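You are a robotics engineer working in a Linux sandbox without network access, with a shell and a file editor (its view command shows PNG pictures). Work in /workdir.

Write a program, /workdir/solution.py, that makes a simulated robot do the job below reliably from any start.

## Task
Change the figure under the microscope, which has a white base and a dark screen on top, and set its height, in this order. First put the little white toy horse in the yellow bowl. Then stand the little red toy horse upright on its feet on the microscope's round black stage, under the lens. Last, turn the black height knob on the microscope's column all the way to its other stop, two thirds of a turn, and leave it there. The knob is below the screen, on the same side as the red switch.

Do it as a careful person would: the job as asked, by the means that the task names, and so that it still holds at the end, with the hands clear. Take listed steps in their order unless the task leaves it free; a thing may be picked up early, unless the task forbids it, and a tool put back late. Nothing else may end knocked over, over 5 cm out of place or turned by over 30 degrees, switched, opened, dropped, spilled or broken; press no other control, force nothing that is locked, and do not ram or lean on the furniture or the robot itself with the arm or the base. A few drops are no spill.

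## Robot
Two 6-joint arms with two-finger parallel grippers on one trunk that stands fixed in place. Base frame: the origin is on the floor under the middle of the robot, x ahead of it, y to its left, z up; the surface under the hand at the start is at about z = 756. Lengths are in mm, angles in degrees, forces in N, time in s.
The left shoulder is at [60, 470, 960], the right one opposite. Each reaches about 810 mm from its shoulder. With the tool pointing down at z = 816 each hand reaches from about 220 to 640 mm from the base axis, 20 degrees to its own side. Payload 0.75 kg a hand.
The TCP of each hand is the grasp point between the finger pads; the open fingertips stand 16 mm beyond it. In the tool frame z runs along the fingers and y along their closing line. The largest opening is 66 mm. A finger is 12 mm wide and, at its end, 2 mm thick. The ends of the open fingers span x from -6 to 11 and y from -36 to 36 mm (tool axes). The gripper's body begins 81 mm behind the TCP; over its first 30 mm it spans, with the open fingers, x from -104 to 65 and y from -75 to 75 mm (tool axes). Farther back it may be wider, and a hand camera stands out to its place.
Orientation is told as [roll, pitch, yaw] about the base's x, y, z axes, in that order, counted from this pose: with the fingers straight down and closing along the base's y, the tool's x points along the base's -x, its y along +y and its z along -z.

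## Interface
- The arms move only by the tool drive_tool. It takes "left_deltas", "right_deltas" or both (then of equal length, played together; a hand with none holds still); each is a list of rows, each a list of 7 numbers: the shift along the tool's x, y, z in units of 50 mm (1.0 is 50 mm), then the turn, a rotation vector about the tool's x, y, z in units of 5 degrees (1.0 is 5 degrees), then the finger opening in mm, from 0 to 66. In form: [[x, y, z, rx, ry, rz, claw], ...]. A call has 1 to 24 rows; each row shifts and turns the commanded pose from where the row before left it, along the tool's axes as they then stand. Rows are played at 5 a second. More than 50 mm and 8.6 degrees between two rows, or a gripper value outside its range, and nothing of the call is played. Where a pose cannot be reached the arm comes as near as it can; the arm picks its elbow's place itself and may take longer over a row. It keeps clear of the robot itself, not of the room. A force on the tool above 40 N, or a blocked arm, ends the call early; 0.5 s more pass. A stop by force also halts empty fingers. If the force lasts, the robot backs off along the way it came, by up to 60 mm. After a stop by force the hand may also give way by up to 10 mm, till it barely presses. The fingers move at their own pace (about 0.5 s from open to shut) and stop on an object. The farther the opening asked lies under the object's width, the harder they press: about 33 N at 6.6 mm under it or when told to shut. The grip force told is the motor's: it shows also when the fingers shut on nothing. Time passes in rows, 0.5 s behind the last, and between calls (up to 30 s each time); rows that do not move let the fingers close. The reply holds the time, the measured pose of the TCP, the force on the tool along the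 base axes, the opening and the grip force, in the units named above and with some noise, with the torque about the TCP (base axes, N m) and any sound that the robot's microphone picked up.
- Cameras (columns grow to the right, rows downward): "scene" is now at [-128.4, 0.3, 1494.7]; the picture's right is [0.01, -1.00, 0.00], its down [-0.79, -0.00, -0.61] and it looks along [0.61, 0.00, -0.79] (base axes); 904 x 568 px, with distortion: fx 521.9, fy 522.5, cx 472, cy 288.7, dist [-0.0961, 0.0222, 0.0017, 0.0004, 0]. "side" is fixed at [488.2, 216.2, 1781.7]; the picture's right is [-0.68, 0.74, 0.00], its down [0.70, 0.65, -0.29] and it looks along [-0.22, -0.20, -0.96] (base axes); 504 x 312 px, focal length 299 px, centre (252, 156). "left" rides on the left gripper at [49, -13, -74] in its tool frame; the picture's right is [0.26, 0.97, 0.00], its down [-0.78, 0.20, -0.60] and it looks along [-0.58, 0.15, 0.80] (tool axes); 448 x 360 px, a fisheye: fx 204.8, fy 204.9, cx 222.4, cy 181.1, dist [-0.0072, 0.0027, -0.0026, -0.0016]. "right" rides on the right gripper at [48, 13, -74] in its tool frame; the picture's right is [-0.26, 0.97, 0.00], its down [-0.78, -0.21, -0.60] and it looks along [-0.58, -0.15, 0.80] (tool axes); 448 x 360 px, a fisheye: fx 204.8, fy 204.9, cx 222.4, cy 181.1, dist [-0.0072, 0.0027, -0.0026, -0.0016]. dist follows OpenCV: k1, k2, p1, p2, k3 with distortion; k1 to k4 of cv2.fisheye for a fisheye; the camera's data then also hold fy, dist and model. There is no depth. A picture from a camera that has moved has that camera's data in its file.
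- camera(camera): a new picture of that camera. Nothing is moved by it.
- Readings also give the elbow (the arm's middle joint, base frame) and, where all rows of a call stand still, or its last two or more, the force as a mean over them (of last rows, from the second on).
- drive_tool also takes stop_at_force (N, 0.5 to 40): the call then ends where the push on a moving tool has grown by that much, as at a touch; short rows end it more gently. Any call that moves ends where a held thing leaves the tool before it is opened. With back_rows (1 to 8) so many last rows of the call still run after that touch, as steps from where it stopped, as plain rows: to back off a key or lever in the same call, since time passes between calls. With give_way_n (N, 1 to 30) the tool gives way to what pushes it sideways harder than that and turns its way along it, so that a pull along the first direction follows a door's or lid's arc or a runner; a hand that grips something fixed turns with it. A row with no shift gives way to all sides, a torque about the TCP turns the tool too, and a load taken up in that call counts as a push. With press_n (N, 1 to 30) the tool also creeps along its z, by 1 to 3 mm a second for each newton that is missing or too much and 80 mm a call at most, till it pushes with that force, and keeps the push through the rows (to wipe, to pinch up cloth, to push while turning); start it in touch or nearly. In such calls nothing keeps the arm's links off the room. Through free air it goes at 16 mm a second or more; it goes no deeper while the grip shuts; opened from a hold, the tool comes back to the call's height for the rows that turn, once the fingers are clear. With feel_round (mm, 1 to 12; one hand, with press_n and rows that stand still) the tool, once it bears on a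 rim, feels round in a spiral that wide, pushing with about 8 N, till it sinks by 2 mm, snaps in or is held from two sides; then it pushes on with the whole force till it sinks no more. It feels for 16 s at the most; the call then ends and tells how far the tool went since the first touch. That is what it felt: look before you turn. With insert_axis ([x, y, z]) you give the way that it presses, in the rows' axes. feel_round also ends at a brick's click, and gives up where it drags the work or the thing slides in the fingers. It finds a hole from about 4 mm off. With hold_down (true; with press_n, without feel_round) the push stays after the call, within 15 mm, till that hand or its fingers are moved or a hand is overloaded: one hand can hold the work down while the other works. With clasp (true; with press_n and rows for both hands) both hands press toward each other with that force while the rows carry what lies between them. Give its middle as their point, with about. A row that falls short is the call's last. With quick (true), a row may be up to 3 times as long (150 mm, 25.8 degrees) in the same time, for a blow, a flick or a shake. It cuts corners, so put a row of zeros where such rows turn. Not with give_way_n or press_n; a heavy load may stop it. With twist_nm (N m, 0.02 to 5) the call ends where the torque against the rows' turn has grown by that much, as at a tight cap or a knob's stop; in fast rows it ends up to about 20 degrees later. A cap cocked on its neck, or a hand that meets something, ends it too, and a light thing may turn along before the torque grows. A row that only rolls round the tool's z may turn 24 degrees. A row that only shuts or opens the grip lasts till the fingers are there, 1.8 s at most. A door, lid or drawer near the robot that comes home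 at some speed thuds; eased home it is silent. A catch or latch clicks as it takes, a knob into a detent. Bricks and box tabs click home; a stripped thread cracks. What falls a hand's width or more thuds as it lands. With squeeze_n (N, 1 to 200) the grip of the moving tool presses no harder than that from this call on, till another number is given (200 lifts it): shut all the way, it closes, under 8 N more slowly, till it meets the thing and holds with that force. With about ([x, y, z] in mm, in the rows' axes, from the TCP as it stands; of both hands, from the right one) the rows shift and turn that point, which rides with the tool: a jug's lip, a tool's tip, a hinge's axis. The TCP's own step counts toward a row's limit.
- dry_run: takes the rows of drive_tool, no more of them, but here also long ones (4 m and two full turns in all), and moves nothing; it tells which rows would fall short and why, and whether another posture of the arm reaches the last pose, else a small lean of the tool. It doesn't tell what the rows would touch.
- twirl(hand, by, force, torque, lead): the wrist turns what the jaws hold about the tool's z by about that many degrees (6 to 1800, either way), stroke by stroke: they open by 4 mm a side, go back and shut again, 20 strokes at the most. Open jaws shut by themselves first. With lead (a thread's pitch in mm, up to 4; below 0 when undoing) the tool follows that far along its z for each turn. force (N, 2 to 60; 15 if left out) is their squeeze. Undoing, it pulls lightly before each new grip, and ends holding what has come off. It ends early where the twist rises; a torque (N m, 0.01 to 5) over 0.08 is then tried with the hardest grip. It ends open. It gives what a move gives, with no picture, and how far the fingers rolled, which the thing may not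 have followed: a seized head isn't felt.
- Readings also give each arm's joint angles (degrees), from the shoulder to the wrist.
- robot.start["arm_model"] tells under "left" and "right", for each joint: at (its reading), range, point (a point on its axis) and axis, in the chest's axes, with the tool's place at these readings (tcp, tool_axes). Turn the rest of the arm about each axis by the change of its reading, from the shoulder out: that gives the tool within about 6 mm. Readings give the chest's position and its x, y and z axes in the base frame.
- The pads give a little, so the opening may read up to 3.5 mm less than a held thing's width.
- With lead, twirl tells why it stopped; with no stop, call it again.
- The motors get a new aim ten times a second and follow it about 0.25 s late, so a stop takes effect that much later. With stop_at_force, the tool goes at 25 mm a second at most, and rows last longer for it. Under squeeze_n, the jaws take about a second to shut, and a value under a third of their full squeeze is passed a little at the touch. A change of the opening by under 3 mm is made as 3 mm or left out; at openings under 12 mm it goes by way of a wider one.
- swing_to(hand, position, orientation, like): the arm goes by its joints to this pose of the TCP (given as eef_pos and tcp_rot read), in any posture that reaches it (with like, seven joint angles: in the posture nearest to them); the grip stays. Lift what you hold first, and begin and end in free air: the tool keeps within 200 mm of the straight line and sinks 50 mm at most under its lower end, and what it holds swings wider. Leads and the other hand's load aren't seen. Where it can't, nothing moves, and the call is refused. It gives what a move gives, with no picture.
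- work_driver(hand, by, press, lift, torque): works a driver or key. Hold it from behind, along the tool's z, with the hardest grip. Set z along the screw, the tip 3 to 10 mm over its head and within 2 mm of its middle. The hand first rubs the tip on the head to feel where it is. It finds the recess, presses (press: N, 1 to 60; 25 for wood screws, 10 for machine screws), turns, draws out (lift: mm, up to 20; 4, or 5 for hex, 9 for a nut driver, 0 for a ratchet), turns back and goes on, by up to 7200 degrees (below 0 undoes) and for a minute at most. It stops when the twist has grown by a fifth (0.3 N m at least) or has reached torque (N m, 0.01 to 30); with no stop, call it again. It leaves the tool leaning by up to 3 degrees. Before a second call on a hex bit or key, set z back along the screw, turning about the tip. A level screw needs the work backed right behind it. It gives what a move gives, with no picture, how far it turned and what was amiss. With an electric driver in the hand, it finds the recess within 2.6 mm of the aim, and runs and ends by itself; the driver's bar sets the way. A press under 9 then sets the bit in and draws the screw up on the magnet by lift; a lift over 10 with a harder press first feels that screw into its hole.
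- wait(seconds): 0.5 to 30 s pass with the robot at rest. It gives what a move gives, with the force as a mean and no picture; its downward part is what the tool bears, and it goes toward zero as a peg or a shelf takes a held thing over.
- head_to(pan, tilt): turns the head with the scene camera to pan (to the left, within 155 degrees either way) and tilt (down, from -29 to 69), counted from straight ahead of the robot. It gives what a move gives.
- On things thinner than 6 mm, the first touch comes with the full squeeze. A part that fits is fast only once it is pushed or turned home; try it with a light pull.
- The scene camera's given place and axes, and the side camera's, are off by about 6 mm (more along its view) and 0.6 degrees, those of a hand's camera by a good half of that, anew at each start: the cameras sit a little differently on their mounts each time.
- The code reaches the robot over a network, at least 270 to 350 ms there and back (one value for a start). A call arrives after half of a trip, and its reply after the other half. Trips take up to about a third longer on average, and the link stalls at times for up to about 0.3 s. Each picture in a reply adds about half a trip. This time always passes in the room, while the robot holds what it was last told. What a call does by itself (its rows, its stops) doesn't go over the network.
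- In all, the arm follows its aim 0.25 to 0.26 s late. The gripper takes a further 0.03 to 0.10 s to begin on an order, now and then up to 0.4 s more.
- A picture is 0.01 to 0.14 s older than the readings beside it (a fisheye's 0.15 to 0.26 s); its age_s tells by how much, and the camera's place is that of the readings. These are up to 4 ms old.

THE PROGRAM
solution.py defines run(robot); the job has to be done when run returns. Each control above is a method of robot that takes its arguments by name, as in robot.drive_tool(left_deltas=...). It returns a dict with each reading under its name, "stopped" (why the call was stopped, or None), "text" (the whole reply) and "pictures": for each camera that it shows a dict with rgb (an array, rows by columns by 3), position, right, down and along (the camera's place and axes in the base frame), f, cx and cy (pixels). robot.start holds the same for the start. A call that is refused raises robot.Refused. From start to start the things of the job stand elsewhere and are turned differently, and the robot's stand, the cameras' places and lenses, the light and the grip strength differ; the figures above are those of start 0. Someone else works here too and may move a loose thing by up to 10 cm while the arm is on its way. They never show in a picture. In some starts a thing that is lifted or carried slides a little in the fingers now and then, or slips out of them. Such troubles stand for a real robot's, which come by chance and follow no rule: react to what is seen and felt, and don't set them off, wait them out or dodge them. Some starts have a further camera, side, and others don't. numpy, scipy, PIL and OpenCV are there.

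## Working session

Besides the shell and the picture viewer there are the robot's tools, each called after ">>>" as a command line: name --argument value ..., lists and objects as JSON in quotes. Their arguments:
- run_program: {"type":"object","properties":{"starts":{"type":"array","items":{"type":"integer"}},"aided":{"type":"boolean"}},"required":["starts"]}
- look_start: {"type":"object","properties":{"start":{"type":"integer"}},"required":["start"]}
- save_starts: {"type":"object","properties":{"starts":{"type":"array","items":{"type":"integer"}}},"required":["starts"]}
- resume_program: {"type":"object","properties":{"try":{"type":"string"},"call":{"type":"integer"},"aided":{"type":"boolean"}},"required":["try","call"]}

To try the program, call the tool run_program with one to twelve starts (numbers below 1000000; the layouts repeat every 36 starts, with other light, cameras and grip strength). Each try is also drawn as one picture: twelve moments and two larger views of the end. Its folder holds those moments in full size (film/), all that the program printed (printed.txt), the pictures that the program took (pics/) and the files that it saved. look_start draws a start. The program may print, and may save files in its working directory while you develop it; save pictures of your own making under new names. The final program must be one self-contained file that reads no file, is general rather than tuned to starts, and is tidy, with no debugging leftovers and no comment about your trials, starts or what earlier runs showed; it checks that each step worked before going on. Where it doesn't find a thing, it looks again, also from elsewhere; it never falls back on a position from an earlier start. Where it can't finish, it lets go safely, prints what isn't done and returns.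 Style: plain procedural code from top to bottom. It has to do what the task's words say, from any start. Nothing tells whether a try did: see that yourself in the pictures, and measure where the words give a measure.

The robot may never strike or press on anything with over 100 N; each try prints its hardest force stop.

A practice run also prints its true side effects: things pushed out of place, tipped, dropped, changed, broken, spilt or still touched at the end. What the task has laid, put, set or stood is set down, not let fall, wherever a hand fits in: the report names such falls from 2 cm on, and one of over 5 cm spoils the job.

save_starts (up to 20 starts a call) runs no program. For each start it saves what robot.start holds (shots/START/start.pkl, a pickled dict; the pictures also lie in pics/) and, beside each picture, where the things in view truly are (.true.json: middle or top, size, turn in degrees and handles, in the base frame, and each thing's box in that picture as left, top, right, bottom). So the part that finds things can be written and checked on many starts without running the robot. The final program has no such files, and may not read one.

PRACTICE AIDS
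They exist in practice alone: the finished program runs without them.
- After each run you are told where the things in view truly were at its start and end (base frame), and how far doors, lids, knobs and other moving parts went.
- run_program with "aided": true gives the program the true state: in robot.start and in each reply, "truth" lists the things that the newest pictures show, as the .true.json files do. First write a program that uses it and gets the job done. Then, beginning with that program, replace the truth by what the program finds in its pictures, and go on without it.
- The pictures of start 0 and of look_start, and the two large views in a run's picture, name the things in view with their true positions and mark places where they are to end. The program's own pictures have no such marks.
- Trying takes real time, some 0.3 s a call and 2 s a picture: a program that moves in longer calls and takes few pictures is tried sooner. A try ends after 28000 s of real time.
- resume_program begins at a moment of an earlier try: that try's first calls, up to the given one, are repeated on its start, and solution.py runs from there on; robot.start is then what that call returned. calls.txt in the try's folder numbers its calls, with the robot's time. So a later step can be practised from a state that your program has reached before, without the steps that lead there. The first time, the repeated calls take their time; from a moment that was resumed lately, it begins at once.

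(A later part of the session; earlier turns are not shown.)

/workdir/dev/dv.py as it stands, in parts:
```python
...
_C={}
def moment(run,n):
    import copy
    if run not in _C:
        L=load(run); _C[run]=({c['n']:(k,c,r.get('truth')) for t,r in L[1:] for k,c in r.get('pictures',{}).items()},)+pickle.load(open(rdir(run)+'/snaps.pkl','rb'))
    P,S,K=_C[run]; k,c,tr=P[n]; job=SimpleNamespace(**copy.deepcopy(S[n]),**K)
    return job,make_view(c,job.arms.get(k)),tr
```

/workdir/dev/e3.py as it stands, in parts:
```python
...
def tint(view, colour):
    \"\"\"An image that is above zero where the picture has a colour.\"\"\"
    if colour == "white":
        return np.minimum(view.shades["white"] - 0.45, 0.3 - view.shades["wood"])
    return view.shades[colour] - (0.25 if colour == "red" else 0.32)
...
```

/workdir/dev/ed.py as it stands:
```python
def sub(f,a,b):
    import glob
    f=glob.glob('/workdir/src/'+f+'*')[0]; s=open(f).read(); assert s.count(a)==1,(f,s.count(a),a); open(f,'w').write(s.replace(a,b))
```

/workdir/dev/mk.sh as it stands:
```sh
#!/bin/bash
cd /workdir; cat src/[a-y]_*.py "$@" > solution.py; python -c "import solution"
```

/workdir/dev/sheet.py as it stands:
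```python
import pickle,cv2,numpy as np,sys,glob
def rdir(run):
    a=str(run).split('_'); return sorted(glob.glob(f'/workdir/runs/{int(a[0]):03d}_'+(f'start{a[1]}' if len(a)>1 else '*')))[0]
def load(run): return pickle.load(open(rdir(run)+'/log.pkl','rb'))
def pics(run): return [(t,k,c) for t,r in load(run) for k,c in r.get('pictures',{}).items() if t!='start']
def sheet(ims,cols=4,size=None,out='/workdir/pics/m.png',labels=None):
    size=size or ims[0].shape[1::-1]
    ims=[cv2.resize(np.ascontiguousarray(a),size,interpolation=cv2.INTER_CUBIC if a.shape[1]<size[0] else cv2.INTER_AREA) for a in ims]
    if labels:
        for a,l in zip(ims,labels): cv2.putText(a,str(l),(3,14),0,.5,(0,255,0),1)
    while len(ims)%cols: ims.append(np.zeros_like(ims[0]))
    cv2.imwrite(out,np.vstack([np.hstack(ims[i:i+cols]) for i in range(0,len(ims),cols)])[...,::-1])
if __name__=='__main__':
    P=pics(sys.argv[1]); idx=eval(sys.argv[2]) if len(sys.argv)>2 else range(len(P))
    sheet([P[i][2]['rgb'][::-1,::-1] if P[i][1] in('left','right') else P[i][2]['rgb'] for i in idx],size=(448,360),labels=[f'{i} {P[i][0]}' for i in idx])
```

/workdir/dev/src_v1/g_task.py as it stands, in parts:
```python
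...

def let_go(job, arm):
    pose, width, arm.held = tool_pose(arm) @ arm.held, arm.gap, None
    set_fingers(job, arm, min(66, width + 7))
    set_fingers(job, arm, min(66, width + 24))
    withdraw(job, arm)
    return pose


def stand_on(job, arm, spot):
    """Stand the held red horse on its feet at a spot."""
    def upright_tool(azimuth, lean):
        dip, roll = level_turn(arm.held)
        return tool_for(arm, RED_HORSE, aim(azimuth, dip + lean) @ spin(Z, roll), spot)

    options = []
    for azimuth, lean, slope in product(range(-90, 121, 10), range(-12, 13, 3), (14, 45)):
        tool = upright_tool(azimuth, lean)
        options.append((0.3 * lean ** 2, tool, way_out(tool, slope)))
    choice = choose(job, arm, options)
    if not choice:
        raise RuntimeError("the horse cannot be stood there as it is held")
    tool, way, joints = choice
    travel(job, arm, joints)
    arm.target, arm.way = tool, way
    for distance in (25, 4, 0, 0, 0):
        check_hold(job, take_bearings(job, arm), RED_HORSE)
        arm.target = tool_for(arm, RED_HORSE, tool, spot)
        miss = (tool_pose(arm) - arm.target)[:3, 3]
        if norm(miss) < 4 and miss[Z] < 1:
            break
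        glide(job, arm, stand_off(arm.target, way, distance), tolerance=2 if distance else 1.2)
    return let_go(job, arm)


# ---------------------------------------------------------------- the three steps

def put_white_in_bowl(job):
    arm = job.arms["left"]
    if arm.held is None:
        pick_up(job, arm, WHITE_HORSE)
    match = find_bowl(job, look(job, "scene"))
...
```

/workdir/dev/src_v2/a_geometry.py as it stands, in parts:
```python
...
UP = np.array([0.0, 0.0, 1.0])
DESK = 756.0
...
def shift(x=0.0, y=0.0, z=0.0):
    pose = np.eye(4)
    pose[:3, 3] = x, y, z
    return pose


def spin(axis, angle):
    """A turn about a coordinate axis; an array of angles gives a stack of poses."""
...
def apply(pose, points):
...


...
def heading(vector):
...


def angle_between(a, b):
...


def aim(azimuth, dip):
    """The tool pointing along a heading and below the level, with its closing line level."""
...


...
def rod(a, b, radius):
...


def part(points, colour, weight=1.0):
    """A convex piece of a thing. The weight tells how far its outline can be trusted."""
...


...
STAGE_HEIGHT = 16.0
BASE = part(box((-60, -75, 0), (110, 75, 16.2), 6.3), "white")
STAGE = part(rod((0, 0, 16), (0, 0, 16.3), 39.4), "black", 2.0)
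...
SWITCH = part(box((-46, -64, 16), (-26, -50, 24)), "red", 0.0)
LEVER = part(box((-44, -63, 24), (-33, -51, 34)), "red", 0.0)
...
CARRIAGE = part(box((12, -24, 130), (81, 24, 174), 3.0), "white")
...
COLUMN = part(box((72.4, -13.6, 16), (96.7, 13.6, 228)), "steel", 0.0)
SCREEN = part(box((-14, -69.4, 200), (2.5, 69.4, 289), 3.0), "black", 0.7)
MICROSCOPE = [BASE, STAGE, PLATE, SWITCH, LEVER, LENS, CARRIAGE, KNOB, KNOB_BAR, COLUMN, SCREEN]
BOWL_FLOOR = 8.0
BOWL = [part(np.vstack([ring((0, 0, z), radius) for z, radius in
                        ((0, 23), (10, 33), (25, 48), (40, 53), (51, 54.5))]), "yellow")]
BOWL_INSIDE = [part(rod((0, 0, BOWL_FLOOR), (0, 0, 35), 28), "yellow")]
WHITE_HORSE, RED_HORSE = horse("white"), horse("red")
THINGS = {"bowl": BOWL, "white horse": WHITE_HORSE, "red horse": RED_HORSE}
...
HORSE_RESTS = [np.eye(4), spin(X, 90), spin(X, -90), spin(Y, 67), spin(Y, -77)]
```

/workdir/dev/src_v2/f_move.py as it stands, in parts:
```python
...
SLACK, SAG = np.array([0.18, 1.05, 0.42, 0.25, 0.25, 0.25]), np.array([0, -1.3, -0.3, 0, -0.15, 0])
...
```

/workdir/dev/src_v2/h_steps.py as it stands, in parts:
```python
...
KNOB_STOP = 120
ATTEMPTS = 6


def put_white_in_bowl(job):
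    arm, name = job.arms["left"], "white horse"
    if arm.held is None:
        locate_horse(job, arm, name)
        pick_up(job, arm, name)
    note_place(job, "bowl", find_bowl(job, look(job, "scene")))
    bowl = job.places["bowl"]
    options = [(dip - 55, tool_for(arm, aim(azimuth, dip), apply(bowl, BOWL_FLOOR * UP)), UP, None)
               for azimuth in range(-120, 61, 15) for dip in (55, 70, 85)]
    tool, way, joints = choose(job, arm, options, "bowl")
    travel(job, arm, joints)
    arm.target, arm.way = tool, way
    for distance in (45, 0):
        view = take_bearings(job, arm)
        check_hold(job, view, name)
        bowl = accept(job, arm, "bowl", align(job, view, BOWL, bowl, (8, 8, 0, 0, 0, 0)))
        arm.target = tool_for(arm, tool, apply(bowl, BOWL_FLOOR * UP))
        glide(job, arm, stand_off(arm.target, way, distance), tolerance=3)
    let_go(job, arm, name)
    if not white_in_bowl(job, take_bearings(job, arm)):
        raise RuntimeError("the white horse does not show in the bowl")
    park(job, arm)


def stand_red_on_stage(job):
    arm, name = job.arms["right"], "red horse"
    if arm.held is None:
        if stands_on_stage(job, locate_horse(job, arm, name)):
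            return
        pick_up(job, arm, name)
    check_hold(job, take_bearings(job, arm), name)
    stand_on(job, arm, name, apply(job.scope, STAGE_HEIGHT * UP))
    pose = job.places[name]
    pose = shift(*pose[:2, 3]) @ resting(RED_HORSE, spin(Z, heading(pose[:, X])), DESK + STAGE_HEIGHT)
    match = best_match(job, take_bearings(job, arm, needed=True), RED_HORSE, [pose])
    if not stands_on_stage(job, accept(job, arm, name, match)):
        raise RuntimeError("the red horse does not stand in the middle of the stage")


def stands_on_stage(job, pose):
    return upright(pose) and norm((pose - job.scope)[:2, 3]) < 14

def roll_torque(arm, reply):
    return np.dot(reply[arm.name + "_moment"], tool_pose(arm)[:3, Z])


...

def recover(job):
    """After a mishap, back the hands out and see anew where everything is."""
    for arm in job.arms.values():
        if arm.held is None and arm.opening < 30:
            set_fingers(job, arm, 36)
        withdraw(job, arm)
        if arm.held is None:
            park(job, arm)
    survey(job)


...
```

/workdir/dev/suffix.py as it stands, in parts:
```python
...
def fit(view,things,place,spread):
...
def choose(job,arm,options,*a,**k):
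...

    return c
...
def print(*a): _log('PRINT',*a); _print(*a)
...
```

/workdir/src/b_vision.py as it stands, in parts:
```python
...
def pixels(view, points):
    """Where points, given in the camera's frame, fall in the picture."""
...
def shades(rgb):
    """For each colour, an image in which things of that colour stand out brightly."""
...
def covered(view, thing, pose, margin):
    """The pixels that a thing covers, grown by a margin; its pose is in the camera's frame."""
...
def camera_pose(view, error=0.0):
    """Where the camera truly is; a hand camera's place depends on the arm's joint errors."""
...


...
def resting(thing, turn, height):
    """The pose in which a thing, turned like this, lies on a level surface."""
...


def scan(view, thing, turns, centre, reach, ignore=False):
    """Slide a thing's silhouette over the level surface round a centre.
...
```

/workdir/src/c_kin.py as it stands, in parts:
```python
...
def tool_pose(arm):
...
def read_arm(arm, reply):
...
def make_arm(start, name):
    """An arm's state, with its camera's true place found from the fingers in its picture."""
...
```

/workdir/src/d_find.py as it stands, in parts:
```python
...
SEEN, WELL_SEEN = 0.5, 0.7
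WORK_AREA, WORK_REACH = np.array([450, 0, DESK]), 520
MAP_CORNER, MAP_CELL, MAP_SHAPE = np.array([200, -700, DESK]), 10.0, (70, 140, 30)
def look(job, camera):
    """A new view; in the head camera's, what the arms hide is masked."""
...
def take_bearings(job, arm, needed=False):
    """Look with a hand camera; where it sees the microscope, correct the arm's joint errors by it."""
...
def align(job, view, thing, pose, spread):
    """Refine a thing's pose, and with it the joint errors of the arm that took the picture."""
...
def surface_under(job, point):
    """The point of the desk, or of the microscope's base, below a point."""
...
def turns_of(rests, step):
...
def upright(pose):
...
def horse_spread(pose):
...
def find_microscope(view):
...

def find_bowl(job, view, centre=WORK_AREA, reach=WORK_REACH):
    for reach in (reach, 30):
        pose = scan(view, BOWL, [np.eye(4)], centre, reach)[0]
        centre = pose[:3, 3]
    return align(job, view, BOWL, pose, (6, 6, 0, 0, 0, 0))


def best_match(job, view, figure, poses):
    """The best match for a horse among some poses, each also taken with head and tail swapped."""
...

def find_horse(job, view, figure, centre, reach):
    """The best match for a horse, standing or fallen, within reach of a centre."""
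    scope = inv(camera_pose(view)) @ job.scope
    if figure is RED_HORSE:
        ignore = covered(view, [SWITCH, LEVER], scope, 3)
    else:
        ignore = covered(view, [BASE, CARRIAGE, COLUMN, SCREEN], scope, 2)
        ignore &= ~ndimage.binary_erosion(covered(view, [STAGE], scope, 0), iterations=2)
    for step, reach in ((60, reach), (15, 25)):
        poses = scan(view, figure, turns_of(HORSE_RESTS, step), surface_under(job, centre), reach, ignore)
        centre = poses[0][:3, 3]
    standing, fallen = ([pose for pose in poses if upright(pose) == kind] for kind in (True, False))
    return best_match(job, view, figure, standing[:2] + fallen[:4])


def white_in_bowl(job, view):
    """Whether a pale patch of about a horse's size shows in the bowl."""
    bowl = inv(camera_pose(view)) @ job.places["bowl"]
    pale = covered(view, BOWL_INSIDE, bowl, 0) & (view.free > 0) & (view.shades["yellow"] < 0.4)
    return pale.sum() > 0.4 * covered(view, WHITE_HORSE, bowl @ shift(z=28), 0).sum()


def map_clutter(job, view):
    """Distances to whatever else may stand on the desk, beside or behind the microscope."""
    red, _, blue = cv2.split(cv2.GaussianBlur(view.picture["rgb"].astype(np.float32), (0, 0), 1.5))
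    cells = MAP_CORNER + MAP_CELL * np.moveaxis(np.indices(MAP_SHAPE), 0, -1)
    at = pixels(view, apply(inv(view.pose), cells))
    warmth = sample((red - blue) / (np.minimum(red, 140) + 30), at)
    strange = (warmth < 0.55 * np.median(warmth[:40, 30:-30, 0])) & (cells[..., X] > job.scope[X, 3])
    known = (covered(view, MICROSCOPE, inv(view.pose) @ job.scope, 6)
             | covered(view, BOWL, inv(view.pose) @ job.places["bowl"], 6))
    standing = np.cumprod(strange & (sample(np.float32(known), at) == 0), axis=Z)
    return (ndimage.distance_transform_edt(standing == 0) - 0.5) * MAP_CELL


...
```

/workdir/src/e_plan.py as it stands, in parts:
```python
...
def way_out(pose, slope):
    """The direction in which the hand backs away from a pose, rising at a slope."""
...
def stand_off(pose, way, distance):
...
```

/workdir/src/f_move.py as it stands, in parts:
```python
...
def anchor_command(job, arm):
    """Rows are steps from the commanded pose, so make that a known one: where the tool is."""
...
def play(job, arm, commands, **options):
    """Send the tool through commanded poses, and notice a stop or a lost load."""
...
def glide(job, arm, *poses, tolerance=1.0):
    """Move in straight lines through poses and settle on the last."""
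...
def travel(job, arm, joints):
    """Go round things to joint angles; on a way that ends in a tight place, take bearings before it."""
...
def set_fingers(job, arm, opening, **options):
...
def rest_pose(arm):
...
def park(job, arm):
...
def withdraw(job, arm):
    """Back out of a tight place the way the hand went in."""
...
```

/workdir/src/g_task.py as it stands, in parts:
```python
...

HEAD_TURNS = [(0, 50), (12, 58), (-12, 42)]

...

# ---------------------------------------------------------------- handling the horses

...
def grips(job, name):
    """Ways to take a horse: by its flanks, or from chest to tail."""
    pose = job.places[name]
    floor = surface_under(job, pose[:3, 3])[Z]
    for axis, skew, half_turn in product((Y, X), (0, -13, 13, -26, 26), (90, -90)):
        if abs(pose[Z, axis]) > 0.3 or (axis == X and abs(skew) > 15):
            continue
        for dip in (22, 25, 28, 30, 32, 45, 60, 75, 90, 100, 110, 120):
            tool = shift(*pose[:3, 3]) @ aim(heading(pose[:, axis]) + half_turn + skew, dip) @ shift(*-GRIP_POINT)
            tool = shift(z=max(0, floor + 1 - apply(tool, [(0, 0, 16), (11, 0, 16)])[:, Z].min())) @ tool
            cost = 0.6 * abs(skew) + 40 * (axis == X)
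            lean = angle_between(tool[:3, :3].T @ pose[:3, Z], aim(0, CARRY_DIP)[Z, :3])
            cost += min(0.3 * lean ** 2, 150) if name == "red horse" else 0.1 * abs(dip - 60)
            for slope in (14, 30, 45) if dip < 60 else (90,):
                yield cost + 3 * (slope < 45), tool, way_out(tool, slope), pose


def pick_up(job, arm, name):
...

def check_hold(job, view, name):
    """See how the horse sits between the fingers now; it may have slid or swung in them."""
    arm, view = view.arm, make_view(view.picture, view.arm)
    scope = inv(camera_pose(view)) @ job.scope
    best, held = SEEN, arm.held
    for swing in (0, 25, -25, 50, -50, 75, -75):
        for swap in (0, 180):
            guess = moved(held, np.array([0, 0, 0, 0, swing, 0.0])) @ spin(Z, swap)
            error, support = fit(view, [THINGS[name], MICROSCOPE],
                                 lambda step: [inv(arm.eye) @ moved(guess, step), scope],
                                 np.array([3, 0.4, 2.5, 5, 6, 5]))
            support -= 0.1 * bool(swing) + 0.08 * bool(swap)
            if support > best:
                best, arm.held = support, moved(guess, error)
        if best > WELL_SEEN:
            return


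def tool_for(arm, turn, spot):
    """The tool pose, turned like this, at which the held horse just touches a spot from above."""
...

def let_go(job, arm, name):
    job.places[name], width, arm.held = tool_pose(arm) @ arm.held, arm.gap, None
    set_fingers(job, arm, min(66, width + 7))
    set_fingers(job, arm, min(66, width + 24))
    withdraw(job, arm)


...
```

```bash
cd /workdir/dev; cat > e4.py <<'E'
from ed import sub
import re
s=open('/workdir/src/d_find.py').read()
a=s.index('def find_horse'); b=s.index('def white_in_bowl')
s=s[:a]+'''def find_horse(job, view, figure, centre, reaches):
    """The best match for a horse, standing or fallen, looking ever farther from a centre."""
    camera = inv(camera_pose(view))
    if figure is RED_HORSE:
        ignore = covered(view, [SWITCH, LEVER], camera @ job.scope, 3)
    else:
        ignore = covered(view, [BASE, CARRIAGE, COLUMN, SCREEN], camera @ job.scope, 2)
        ignore &= ~ndimage.binary_erosion(covered(view, [STAGE], camera @ job.scope, 0), iterations=2)
    matches = []
    for reach in reaches:
        rough = scan(view, figure, turns_of(HORSE_RESTS, 60), surface_under(job, centre), reach, ignore)[0]
        poses = scan(view, figure, turns_of(HORSE_RESTS, 15), surface_under(job, rough[:3, 3]), 25, ignore)
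        standing, fallen = ([pose for pose in poses if upright(pose) == kind] for kind in (True, False))
        matches.append(best_match(job, view, figure, standing[:2] + fallen[:4]))
        if matches[-1].support > WELL_SEEN:
            break
        ignore |= covered(view, figure, camera @ rough, 3)
    return max(matches, key=lambda match: match.support)


'''+s[b:]
s=s.replace('def find_bowl(job, view, centre=WORK_AREA, reach=WORK_REACH):','def find_bowl(job, view, centre, reach):').replace('WORK_AREA, WORK_REACH = np.array([450, 0, DESK]), 520','WORK_AREA = np.array([450, 0, DESK])')
open('/workdir/src/d_find.py','w').write(s)

s=open('/workdir/src/g_task.py').read()
a=s.index('HEAD_TURNS ='); b=s.index('# ---------------------------------------------------------------- handling')
s=s[:a]+'''HEAD_TURNS = [(0, 50), (12, 58), (-12, 44)]
STRAY = 130


def note_place(job, name, match):
    if match.support > SEEN:
        job.places[name] = match.pose
    return match.support > SEEN


def accept(job, arm, name, match):
    """Take a hand camera's match for true, or give up on it."""
    if not note_place(job, name, match):
        raise RuntimeError(f"the {name} is not where it was expected")
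    arm.bias, arm.doubt = arm.bias + match.error, 0.25
    return match.pose


def survey(job):
    """Find the microscope and the things round it, turning the head if need be."""
    for pan, tilt in HEAD_TURNS:
        job.robot.head_to(pan=pan, tilt=tilt)
        view = look(job, "scene")
        scope = find_microscope(view)
        if scope is None:
            continue
        job.scope = scope
        left, right = scope[:3, 3] + [(-80, 280, 0), (-80, -280, 0)]
        note_place(job, "bowl", find_bowl(job, view, left, 230))
        if job.clutter is not None:
            return
        job.places["white horse"] = scope @ resting(WHITE_HORSE, np.eye(4), STAGE_HEIGHT)
        note_place(job, "red horse", find_horse(job, view, RED_HORSE, right, [230] * 3))
        if len(job.places) == len(THINGS):
            job.clutter = map_clutter(job, view)
            return
    if job.clutter is None:
        raise RuntimeError("the microscope, the bowl and the red horse are not all in sight")


def glance_at_bowl(job):
    """Someone may have moved the bowl; keep up with that as far as the head camera sees it."""
    note_place(job, "bowl", find_bowl(job, look(job, "scene"), job.places["bowl"][:3, 3], STRAY))


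def peer_at(job, arm, point, facing):
    """Bring a hand camera to where it looks down on a point from near by, best facing that way."""
    options = []
    for azimuth, dip, distance in product(range(-120, 121, 20), (35, 50, 65), (80, 110, 140)):
        pose = shift(*point) @ aim(azimuth, dip) @ shift(-30, 0, -distance)
        cost = 0.1 * abs(azimuth - facing * arm.side) + 0.2 * abs(dip - 50) + 0.3 * distance
        options.append((cost, pose, np.zeros(3), None))
    travel(job, arm, choose(job, arm, options, "place to look from", 30 + 30 * arm.doubt)[2])
    return take_bearings(job, arm)


def locate_horse(job, arm, name):
    """Find a horse with the head camera, then see from near by how it stands or lies."""
    last = job.places[name][:3, 3]
    match = find_horse(job, look(job, "scene"), THINGS[name], last, (40, STRAY, STRAY, 2 * STRAY))
    for facing in (70, 110, 0):
        spot = match.pose[:3, 3] if match.support > SEEN else last
        match = find_horse(job, peer_at(job, arm, spot, facing), THINGS[name], spot, (40, 80, STRAY))
        if match.support > SEEN and norm(match.pose[:3, 3] - spot) < 50:
            return accept(job, arm, name, match)
    raise RuntimeError(f"the {name} is not to be found")


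'''+s[b:]
a=s.index('def let_go')
s=s[:a]+'''def let_go(job, arm):
    job.places[arm.horse], width, arm.held = tool_pose(arm) @ arm.held, arm.gap, None
    set_fingers(job, arm, min(66, width + 7))
    set_fingers(job, arm, min(66, width + 24))
    withdraw(job, arm)


def ways_to_stand(arm, spots, azimuths, leans):
    """Ways to put the held horse down at some spots, on its feet but for a lean."""
    up = arm.held[:3, Z]
    dip, roll = np.degrees(np.arcsin(-up[Z])), heading(up[:2] * (-1, 1))
    for spot, azimuth, lean, slope in product(spots, azimuths, leans, (12, 30)):
        tool = tool_for(arm, aim(azimuth, dip + lean) @ spin(Z, roll), spot)
        yield 0.3 * lean ** 2, tool, way_out(tool, slope if dip + lean < 55 else 90), tool @ arm.held


def stand_on_stage(job, arm, tool, way, joints):
    travel(job, arm, joints)
    arm.target, arm.way = tool, way
    for distance in (25, 4, 0, 0, 0):
        check_hold(job, take_bearings(job, arm, needed=True))
        if angle_between((tool @ arm.held)[:3, Z], UP) > 17:
            raise RuntimeError("the horse has swung in the fingers")
        arm.target = tool_for(arm, tool, apply(job.scope, STAGE_HEIGHT * UP))
        miss = (tool_pose(arm) - arm.target)[:3, 3]
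        if norm(miss) < 4 and miss[Z] < 1:
            break
        glide(job, arm, stand_off(arm.target, way, distance), tolerance=2.5 if distance else 1.4)
    let_go(job, arm)


def put_on_desk(job, arm):
    """Set the held horse down beside the microscope, as nearly upright as it can be."""
    spots = job.scope[:3, 3] + [(x, -y * arm.side, 0) for x in (-60, 0) for y in (220, 280, 340)]
    options = ways_to_stand(arm, spots, range(-120, 121, 30), range(-90, 91, 10))
    tool, way, joints = choose(job, arm, options, "desk")
    travel(job, arm, joints)
    arm.target, arm.way = tool, way
    for distance in (25, 0):
        take_bearings(job, arm)
        glide(job, arm, stand_off(tool, way, distance), tolerance=3)
    let_go(job, arm)


'''
s=s.replace('def check_hold(job, view, name):','def check_hold(job, view):').replace('fit(view, [THINGS[name], MICROSCOPE]','fit(view, [THINGS[arm.horse], MICROSCOPE]')
s=s.replace('''    """Ways to take a horse: by its flanks, or from chest to tail."""''','''    """Ways to take a horse: by its flanks, from chest to tail, or from back to belly."""''')
s=s.replace("product((Y, X), (0,","product((Y, X, Z), (0,").replace("(axis == X and abs(skew) > 15)","(axis != Y and abs(skew) > 15)").replace("40 * (axis == X)","(40, 0, 60)[axis]")
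open('/workdir/src/g_task.py','w').write(s)
sub('f',"""            arm.held, trouble = None, "the horse slipped out of the fingers\"""","""            spot = surface_under(job, tool_pose(arm)[:3, 3])
            job.places[arm.horse] = shift(*spot) @ resting(RED_HORSE, HORSE_RESTS[1], 0)
            arm.held, trouble = None, f"the {arm.horse} slipped out of the fingers\"""")

s=open('/workdir/src/h_steps.py').read()
a=s.index('def put_white_in_bowl'); b=s.index('def roll_torque')
s=s[:a]+'''def put_white_in_bowl(job):
    arm = job.arms["left"]
    if arm.held is None:
        if white_in_bowl(job, look(job, "scene")):
            return
        locate_horse(job, arm, arm.horse)
        glance_at_bowl(job)
        pick_up(job, arm, arm.horse)
    glance_at_bowl(job)
    first = job.places["bowl"][:3, 3]
    options = [(dip - 55, tool_for(arm, aim(azimuth, dip), first + BOWL_FLOOR * UP), UP, None)
               for azimuth in range(-120, 61, 15) for dip in (55, 70, 85)]
    tool, way, joints = choose(job, arm, options, "bowl")
    travel(job, arm, joints)
    arm.target, arm.way = tool, way
    for distance in (45, 0):
        view = take_bearings(job, arm)
        check_hold(job, view)
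        match = align(job, view, BOWL, job.places["bowl"], (8, 8, 0, 0, 0, 0))
        if match.support < WELL_SEEN:
            match = find_bowl(job, view, first, STRAY)
        middle = accept(job, arm, "bowl", match)[:3, 3]
        if norm(middle - first) > 25:
            raise RuntimeError("the bowl has moved")
        arm.target = tool_for(arm, tool, middle + BOWL_FLOOR * UP)
        glide(job, arm, stand_off(arm.target, way, distance), tolerance=3)
    let_go(job, arm)
    if not white_in_bowl(job, take_bearings(job, arm)):
        raise RuntimeError("the white horse does not show in the bowl")
    park(job, arm)


def stands_on_stage(job, pose):
    return upright(pose) and norm((pose - job.scope)[:2, 3]) < 14


def stand_red_on_stage(job):
    arm = job.arms["right"]
    if arm.held is None:
        if stands_on_stage(job, locate_horse(job, arm, arm.horse)):
            return
        pick_up(job, arm, arm.horse)
    check_hold(job, take_bearings(job, arm))
    options = ways_to_stand(arm, [apply(job.scope, STAGE_HEIGHT * UP)], range(-90, 121, 5), range(-12, 13, 2))
    try:
        choice = choose(job, arm, options, "stage with this grip")
    except RuntimeError:
        put_on_desk(job, arm)
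        raise
    stand_on_stage(job, arm, *choice)
    pose = job.places[arm.horse]
    pose = shift(*pose[:2, 3]) @ resting(RED_HORSE, spin(Z, heading(pose[:, X])), DESK + STAGE_HEIGHT)
    match = best_match(job, take_bearings(job, arm, needed=True), RED_HORSE, [pose])
    if not stands_on_stage(job, accept(job, arm, arm.horse, match)):
        raise RuntimeError("the red horse does not stand in the middle of the stage")


'''+s[b:]
a=s.index('def recover')
s=s[:a]+'''def check_horses(job):
    """With the hands clear, see that both horses are still in their places."""
    view = look(job, "scene")
    pose = job.places["red horse"]
    if not white_in_bowl(job, view):
        put_white_in_bowl(job)
    if align(job, view, RED_HORSE, pose, horse_spread(pose)).support < SEEN or not stands_on_stage(job, pose):
        stand_red_on_stage(job)
        park(job, job.arms["right"])


# ---------------------------------------------------------------- the whole job

def get_ready(job):
    """Move both hands out of the head camera's way, and look round."""
    for arm in job.arms.values():
        play(job, arm, [rest_pose(arm)])
        anchor_command(job, arm)
    survey(job)


def back_out(job, arm):
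    """After a mishap, feel whether the horse is still held, or else let go; then back away."""
    set_fingers(job, arm, 0 if arm.held is not None else max(arm.opening, 32))
    withdraw(job, arm)
    if arm.held is None:
        park(job, arm)


def give_up(job):
    for arm in job.arms.values():
        back_out(job, arm)
        if arm.held is not None:
            put_on_desk(job, arm)
            park(job, arm)


def persist(job, step):
    """Try a step till it has worked, and tell whether it did."""
    for attempt in range(ATTEMPTS):
        try:
            if attempt and job.clutter is not None:
                for arm in job.arms.values():
                    back_out(job, arm)
                survey(job)
            step(job)
            return True
        except (RuntimeError, job.robot.Refused) as trouble:
            print(f"Trouble: {trouble}")
    return False


def run(robot):
    job = SimpleNamespace(robot=robot, scope=None, clutter=None, places={}, knob_sense=None, arms={})
    for name, colour in (("left", "white"), ("right", "red")):
        arm = job.arms[name] = make_arm(robot.start, name)
        arm.horse, arm.held, arm.way = colour + " horse", None, None
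        arm.sag, arm.slack, arm.doubt = SAG, SLACK, 1.0
    steps = [(get_ready, "finding the things"),
             (put_white_in_bowl, "putting the white horse in the bowl"),
             (stand_red_on_stage, "standing the red horse on the stage"),
             (turn_knob, "turning the knob to its other stop"),
             (check_horses, "seeing that both horses are in their places")]
    for index, (step, _) in enumerate(steps):
        if not persist(job, step):
            if index:
                persist(job, give_up)
            print("Not done:", "; ".join(words for _, words in steps[index:]))
            return
    print("Done: the white horse is in the bowl, the red one on the stage, the knob at its other stop.")
'''
s=s.replace("ATTEMPTS = 6","ATTEMPTS = 8")
open('/workdir/src/h_steps.py','w').write(s)
E
python e4.py; cat >> suffix.py <<'E'
E
cat > exp.py <<'E'

# ---- development experiments: mishaps made by the test harness
_n=[0]
_X={}
_fol2=follow
def follow(job,arm,path,*a,**k):
    who=_sys._getframe(1).f_code.co_name
    if not _X:
        _X['r']=np.random.default_rng(int(abs(job.robot.start['left_eef_pos'][0]*10+job.robot.start['pictures']['scene']['f']*10)))
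    key=(arm.name,'drop')
    if arm.held is not None and who=='travel' and key not in _X and arm.name in _DROP:
        _X[key]=1; m=int(_X['r'].uniform(*_DROP[arm.name])*len(path))
        if m: _fol2(job,arm,path[:m])
        print('XX drop',arm.name,tool_pose(arm)[:3,3].round())
        read_arm(arm,job.robot.drive_tool(**{arm.name+'_deltas':[[0]*6+[min(66,arm.gap+20)]]*3}))
        raise RuntimeError('held thing left')
    return _fol2(job,arm,path,*a,**k)
_DROP={'left':(0,.9),'right':(0,1.05)}
E
cd ..; dev/mk.sh dev/suffix.py dev/exp.py
```

```text
(no output)
```

>>> run_program --starts '[25]' --aided true

```text
start 25: the program ran to its end; ended at 649 s after 257 calls; force stops 0; side effects: none; picture: runs/020_start25/film.png
truly, at the start (base frame, mm): toy horse middle [441.0, -22.0, 795.0], turned 90.0 degrees; trinket bowl middle [419.0, 202.0, 782.0], turned 57.0 degrees; toy horse middle [484.0, -345.0, 779.0], turned -118.0 degrees; coin microscope stage top [441.0, -27.0, 772.0], turned -120.0 degrees; coin microscope middle [462.0, -40.0, 901.0], turned -120.0 degrees; coin microscope lamp switch middle [380.0, -59.0, 777.0], turned to -0.0 degrees (shut 0.0, open 40.0); desk lamp arm middle [596.0, -134.0, 1292.0], turned to 0.1 degrees (shut -15.0, open 35.0); rubber stamp middle [670.0, -150.0, 795.0], turned 100.0 degrees; coin microscope plug middle [555.0, 110.0, 777.0], turned 89.0 degrees; coin microscope cord middle [598.0, 35.0, 770.0]; desk lamp middle [605.0, -450.0, 1041.0], turned 90.0 degrees; desk lamp switch middle [642.0, -420.0, 783.0], turned to -0.0 degrees (shut 0.0, open 40.0); ink pad middle [670.0, -29.0, 764.0], turned 91.0 degrees
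truly, at the end (base frame, mm): toy horse middle [441.0, -22.0, 795.0], turned 90.0 degrees; trinket bowl middle [419.0, 202.0, 782.0], turned 57.0 degrees; toy horse middle [447.0, -237.0, 779.0], turned 34.0 degrees; coin microscope stage top [441.0, -27.0, 772.0], turned -120.0 degrees; coin microscope focus dial middle [472.0, -83.0, 908.0], turned to 0.0 degrees (shut 0.0, open 240.0)
truly, parts that move: coin microscope lamp switch turns from 0 (shut) to 40 (open) degrees: -0 at the start, -0 to -0 on the way, -0 at the end; desk lamp arm turns from -15 (shut) to 35 (open) degrees: 0.1 at the start, 0.1 to 0.1 on the way, 0.1 at the end; desk lamp switch turns from 0 (shut) to 40 (open) degrees: -0 at the start, -0 to -0 on the way, -0 at the end; number pad nine key slides from 0 (shut) to 2 (open) mm: -0 at the start, -0 to -0 on the way, -0 at the end; number pad eight key slides from 0 (shut) to 2 (open) mm: -0 at the start, -0 to -0 on the way, -0 at the end; number pad six key slides from 0 (shut) to 2 (open) mm: -0 at the start, -0 to -0 on the way, -0 at the end; number pad five key slides from 0 (shut) to 2 (open) mm: -0 at the start, -0 to -0 on the way, -0 at the end; number pad seven key slides from 0 (shut) to 2 (open) mm: -0 at the start, -0 to -0 on the way, -0 at the end
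XX drop right [ 427. -414.  829.]
Trouble: held thing left
Trouble: the red horse slipped out of the fingers
Trouble: the hand cannot get to the stage with this grip
Trouble: the hand cannot get to the stage with this grip
Trouble: the hand cannot get to the stage with this grip
Trouble: the hand cannot get to the stage with this grip
Trouble: the hand cannot get to the stage with this grip
Trouble: the hand cannot get to the stage with this grip
Not done: standing the red horse on the stage; turning the knob to its other stop; seeing that both horses are in their places
```

```bash
cd /workdir/dev; cat > u16.py <<'E'
from dv import *
import os
ims=[];lab=[]
def frac(job,view):
    bowl = inv(camera_pose(view)) @ job.places["bowl"]
    ins=covered(view, BOWL_INSIDE, bowl, 0) & (view.free > 0); h=covered(view, WHITE_HORSE, bowl @ shift(z=28), 0).sum()
    return (ins&(view.shades["yellow"] < 0.4)).sum()/h,(ins&(tint(view,'white')>0)).sum()/h
def add(run,n):
    job,view,_=moment(run,n); b=inv(camera_pose(view))@job.places['bowl']; c=apply(b,(0,0,25)); u=pixels(view,c); r=int(65*view.picture['f']/norm(c))
    ims.append(cv2.getRectSubPix(view.picture['rgb'],(2*r,2*r),tuple(map(float,u)))); lab.append('%.2f %.2f'%frac(job,view))
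for run in '20_25 18_20 19_24 19_3621 19_7222 19_14400 19_18001 19_21602 19_25203 19_28804 19_32405 19_36006'.split():
    T=open(rdir(run)+'/trace.txt').read().split('\n'); sc=[int(l.split()[0][1:]) for l in T if 'camera scene' in l]; lf=[int(l.split()[0][1:]) for l in T if 'camera left' in l]
    add(run,sc[1]); add(run,sc[-1]); 
    if lf: add(run,lf[-3]);add(run,lf[-1])
    else: add(run,sc[2]);add(run,sc[3])
    import dv; dv._C.clear()
sheet(ims,8,(170,170),labels=lab)
E
python u16.py
```

```text
(no output)
```

View /workdir/pics/m.png

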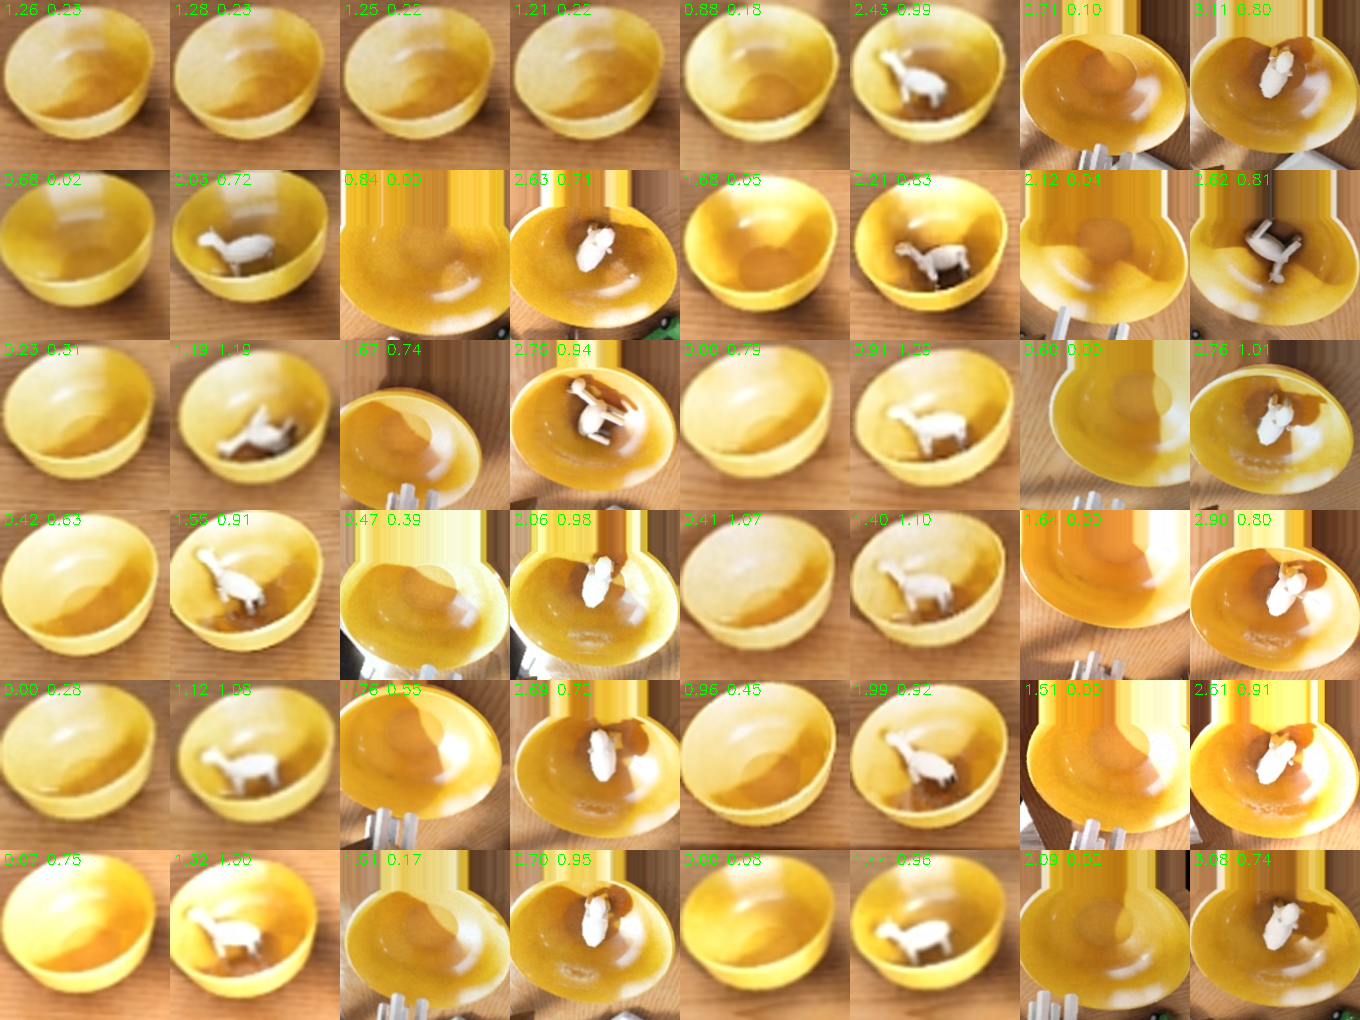

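```bash
cd /workdir/dev; cat > u17.py <<'E'
from dv import *
import os,dv
from multiprocessing import Pool
np.set_printoptions(precision=2)
def one(d):
    run=os.path.basename(d).replace('start','').lstrip('0')
    T=open(d+'/trace.txt').read().split('\n'); sc=[int(l.split()[0][1:]) for l in T if 'camera scene' in l]
    if not any('PRINT Done' in l for l in T): return None
    o=[]
    for n in(sc[1],sc[-1]):
        job,view,_=moment(run,n); bowl = inv(camera_pose(view)) @ job.places["bowl"]
        ins=covered(view, BOWL_INSIDE, bowl, 0) & (view.free > 0); h=covered(view, WHITE_HORSE, bowl @ shift(z=28), 0).sum()
        o.append([(ins&(tint(view,'white')>t)).sum()/h for t in(.1,.15,.2,.25)])
    dv._C.clear(); return o
R=np.array([r for r in Pool(2).map(one,glob.glob('/workdir/runs/01[5-9]*')) if r]); print(len(R))
print('empty',np.sort(R[:,0],0)[-3:]); print('full',np.sort(R[:,1],0)[:3])
E
python u17.py
```

```text
23
empty [[0.24 0.13 0.08 0.04]
 [0.7  0.37 0.14 0.08]
 [0.76 0.4  0.2  0.11]]
full [[0.46 0.28 0.08 0.  ]
 [0.52 0.38 0.11 0.  ]
 [0.54 0.42 0.28 0.01]]
```

```bash
cd /workdir/dev; python - <<'E'
s=open('u17.py').read()
s=s.replace("o.append([(ins&(tint(view,'white')>t)).sum()/h for t in(.1,.15,.2,.25)])","""w=view.shades['wood']; ref=np.median(w[covered(view,[BASE],inv(view.pose)@job.scope,0)&(view.shades['white']>.7)])
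        ins2=ins&covered(view,[part(rod((0,0,50),(0,0,51),45),'yellow')],bowl,0)
        k=int(30*view.picture['f']/norm(bowl[:3,3])); hat=ndimage.black_tophat(w,k); g=ndimage.morphological_gradient(w,3); pale=tint(view,'white')>0
        o.append([(ins&pale&(w<ref+t)).sum()/h for t in(.08,.12)]+[(ins2&pale&(hat>t)).sum()/h for t in(.2,.3)]+[(ins2&pale&(g>t)).sum()/h for t in(.12,.16,.2)])""")
open('u17.py','w').write(s)
E
python u17.py
```

```text
23
empty [[0.07 0.12 0.04 0.   0.12 0.04 0.01]
 [0.12 0.19 0.04 0.   0.14 0.06 0.02]
 [0.17 0.24 0.05 0.04 0.15 0.06 0.03]]
full [[0.   0.16 0.49 0.25 0.38 0.28 0.2 ]
 [0.02 0.24 0.6  0.31 0.39 0.33 0.24]
 [0.12 0.28 0.61 0.45 0.42 0.34 0.26]]
```

```bash
cd /workdir/dev; cat > e5.py <<'E'
from ed import sub
s=open('/workdir/src/d_find.py').read()
a=s.index('def white_in_bowl'); b=s.index('def map_clutter')
s=s[:a]+'''def white_in_bowl(job, view):
    """Whether the head camera sees a distinct white patch of about a horse's size in the bowl."""
    bowl = inv(view.pose) @ job.places["bowl"]
    inside = covered(view, BOWL_HOLLOW, bowl, 0) & covered(view, BOWL_MOUTH, bowl, 0) & (view.free > 0)
    paler = ndimage.black_tophat(view.shades["wood"], int(30 * view.picture["f"] / norm(bowl[:3, 3])))
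    patch = inside & (paler > 0.2) & (tint(view, "white") > 0)
    return patch.sum() > 0.25 * covered(view, WHITE_HORSE, bowl @ shift(z=28), 0).sum()


'''+s[b:]
open('/workdir/src/d_find.py','w').write(s)
sub('a','BOWL_INSIDE = [part(rod((0, 0, BOWL_FLOOR), (0, 0, 35), 28), "yellow")]','BOWL_HOLLOW = [part(rod((0, 0, BOWL_FLOOR), (0, 0, 35), 30), "yellow")]\nBOWL_MOUTH = [part(rod((0, 0, 50), (0, 0, 51), 45), "yellow")]')
sub('h','''        if white_in_bowl(job, look(job, "scene")):
            return
''','''        if not stands_on_stage(job, job.places[arm.horse]) and white_in_bowl(job, look(job, "scene")):
            job.places[arm.horse] = job.places["bowl"]
            return
''')
sub('h','''    if not white_in_bowl(job, take_bearings(job, arm)):
        raise RuntimeError("the white horse does not show in the bowl")
    park(job, arm)
''','''    park(job, arm)
    if not white_in_bowl(job, glance_at_bowl(job)):
        raise RuntimeError("the white horse does not show in the bowl")
''')
sub('h','''    view = look(job, "scene")
    pose = job.places["red horse"]''','''    view = glance_at_bowl(job)
    pose = job.places["red horse"]''')
sub('h','and white_in_bowl(job, look(job, "scene")):','and white_in_bowl(job, glance_at_bowl(job)):')
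sub('g','''    note_place(job, "bowl", find_bowl(job, look(job, "scene"), job.places["bowl"][:3, 3], STRAY))
''','''    view = look(job, "scene")
    note_place(job, "bowl", find_bowl(job, view, job.places["bowl"][:3, 3], STRAY))
    return view
''')
E
python e5.py; cd ..; dev/mk.sh dev/suffix.py dev/exp.py
```

```text
(no output)
```

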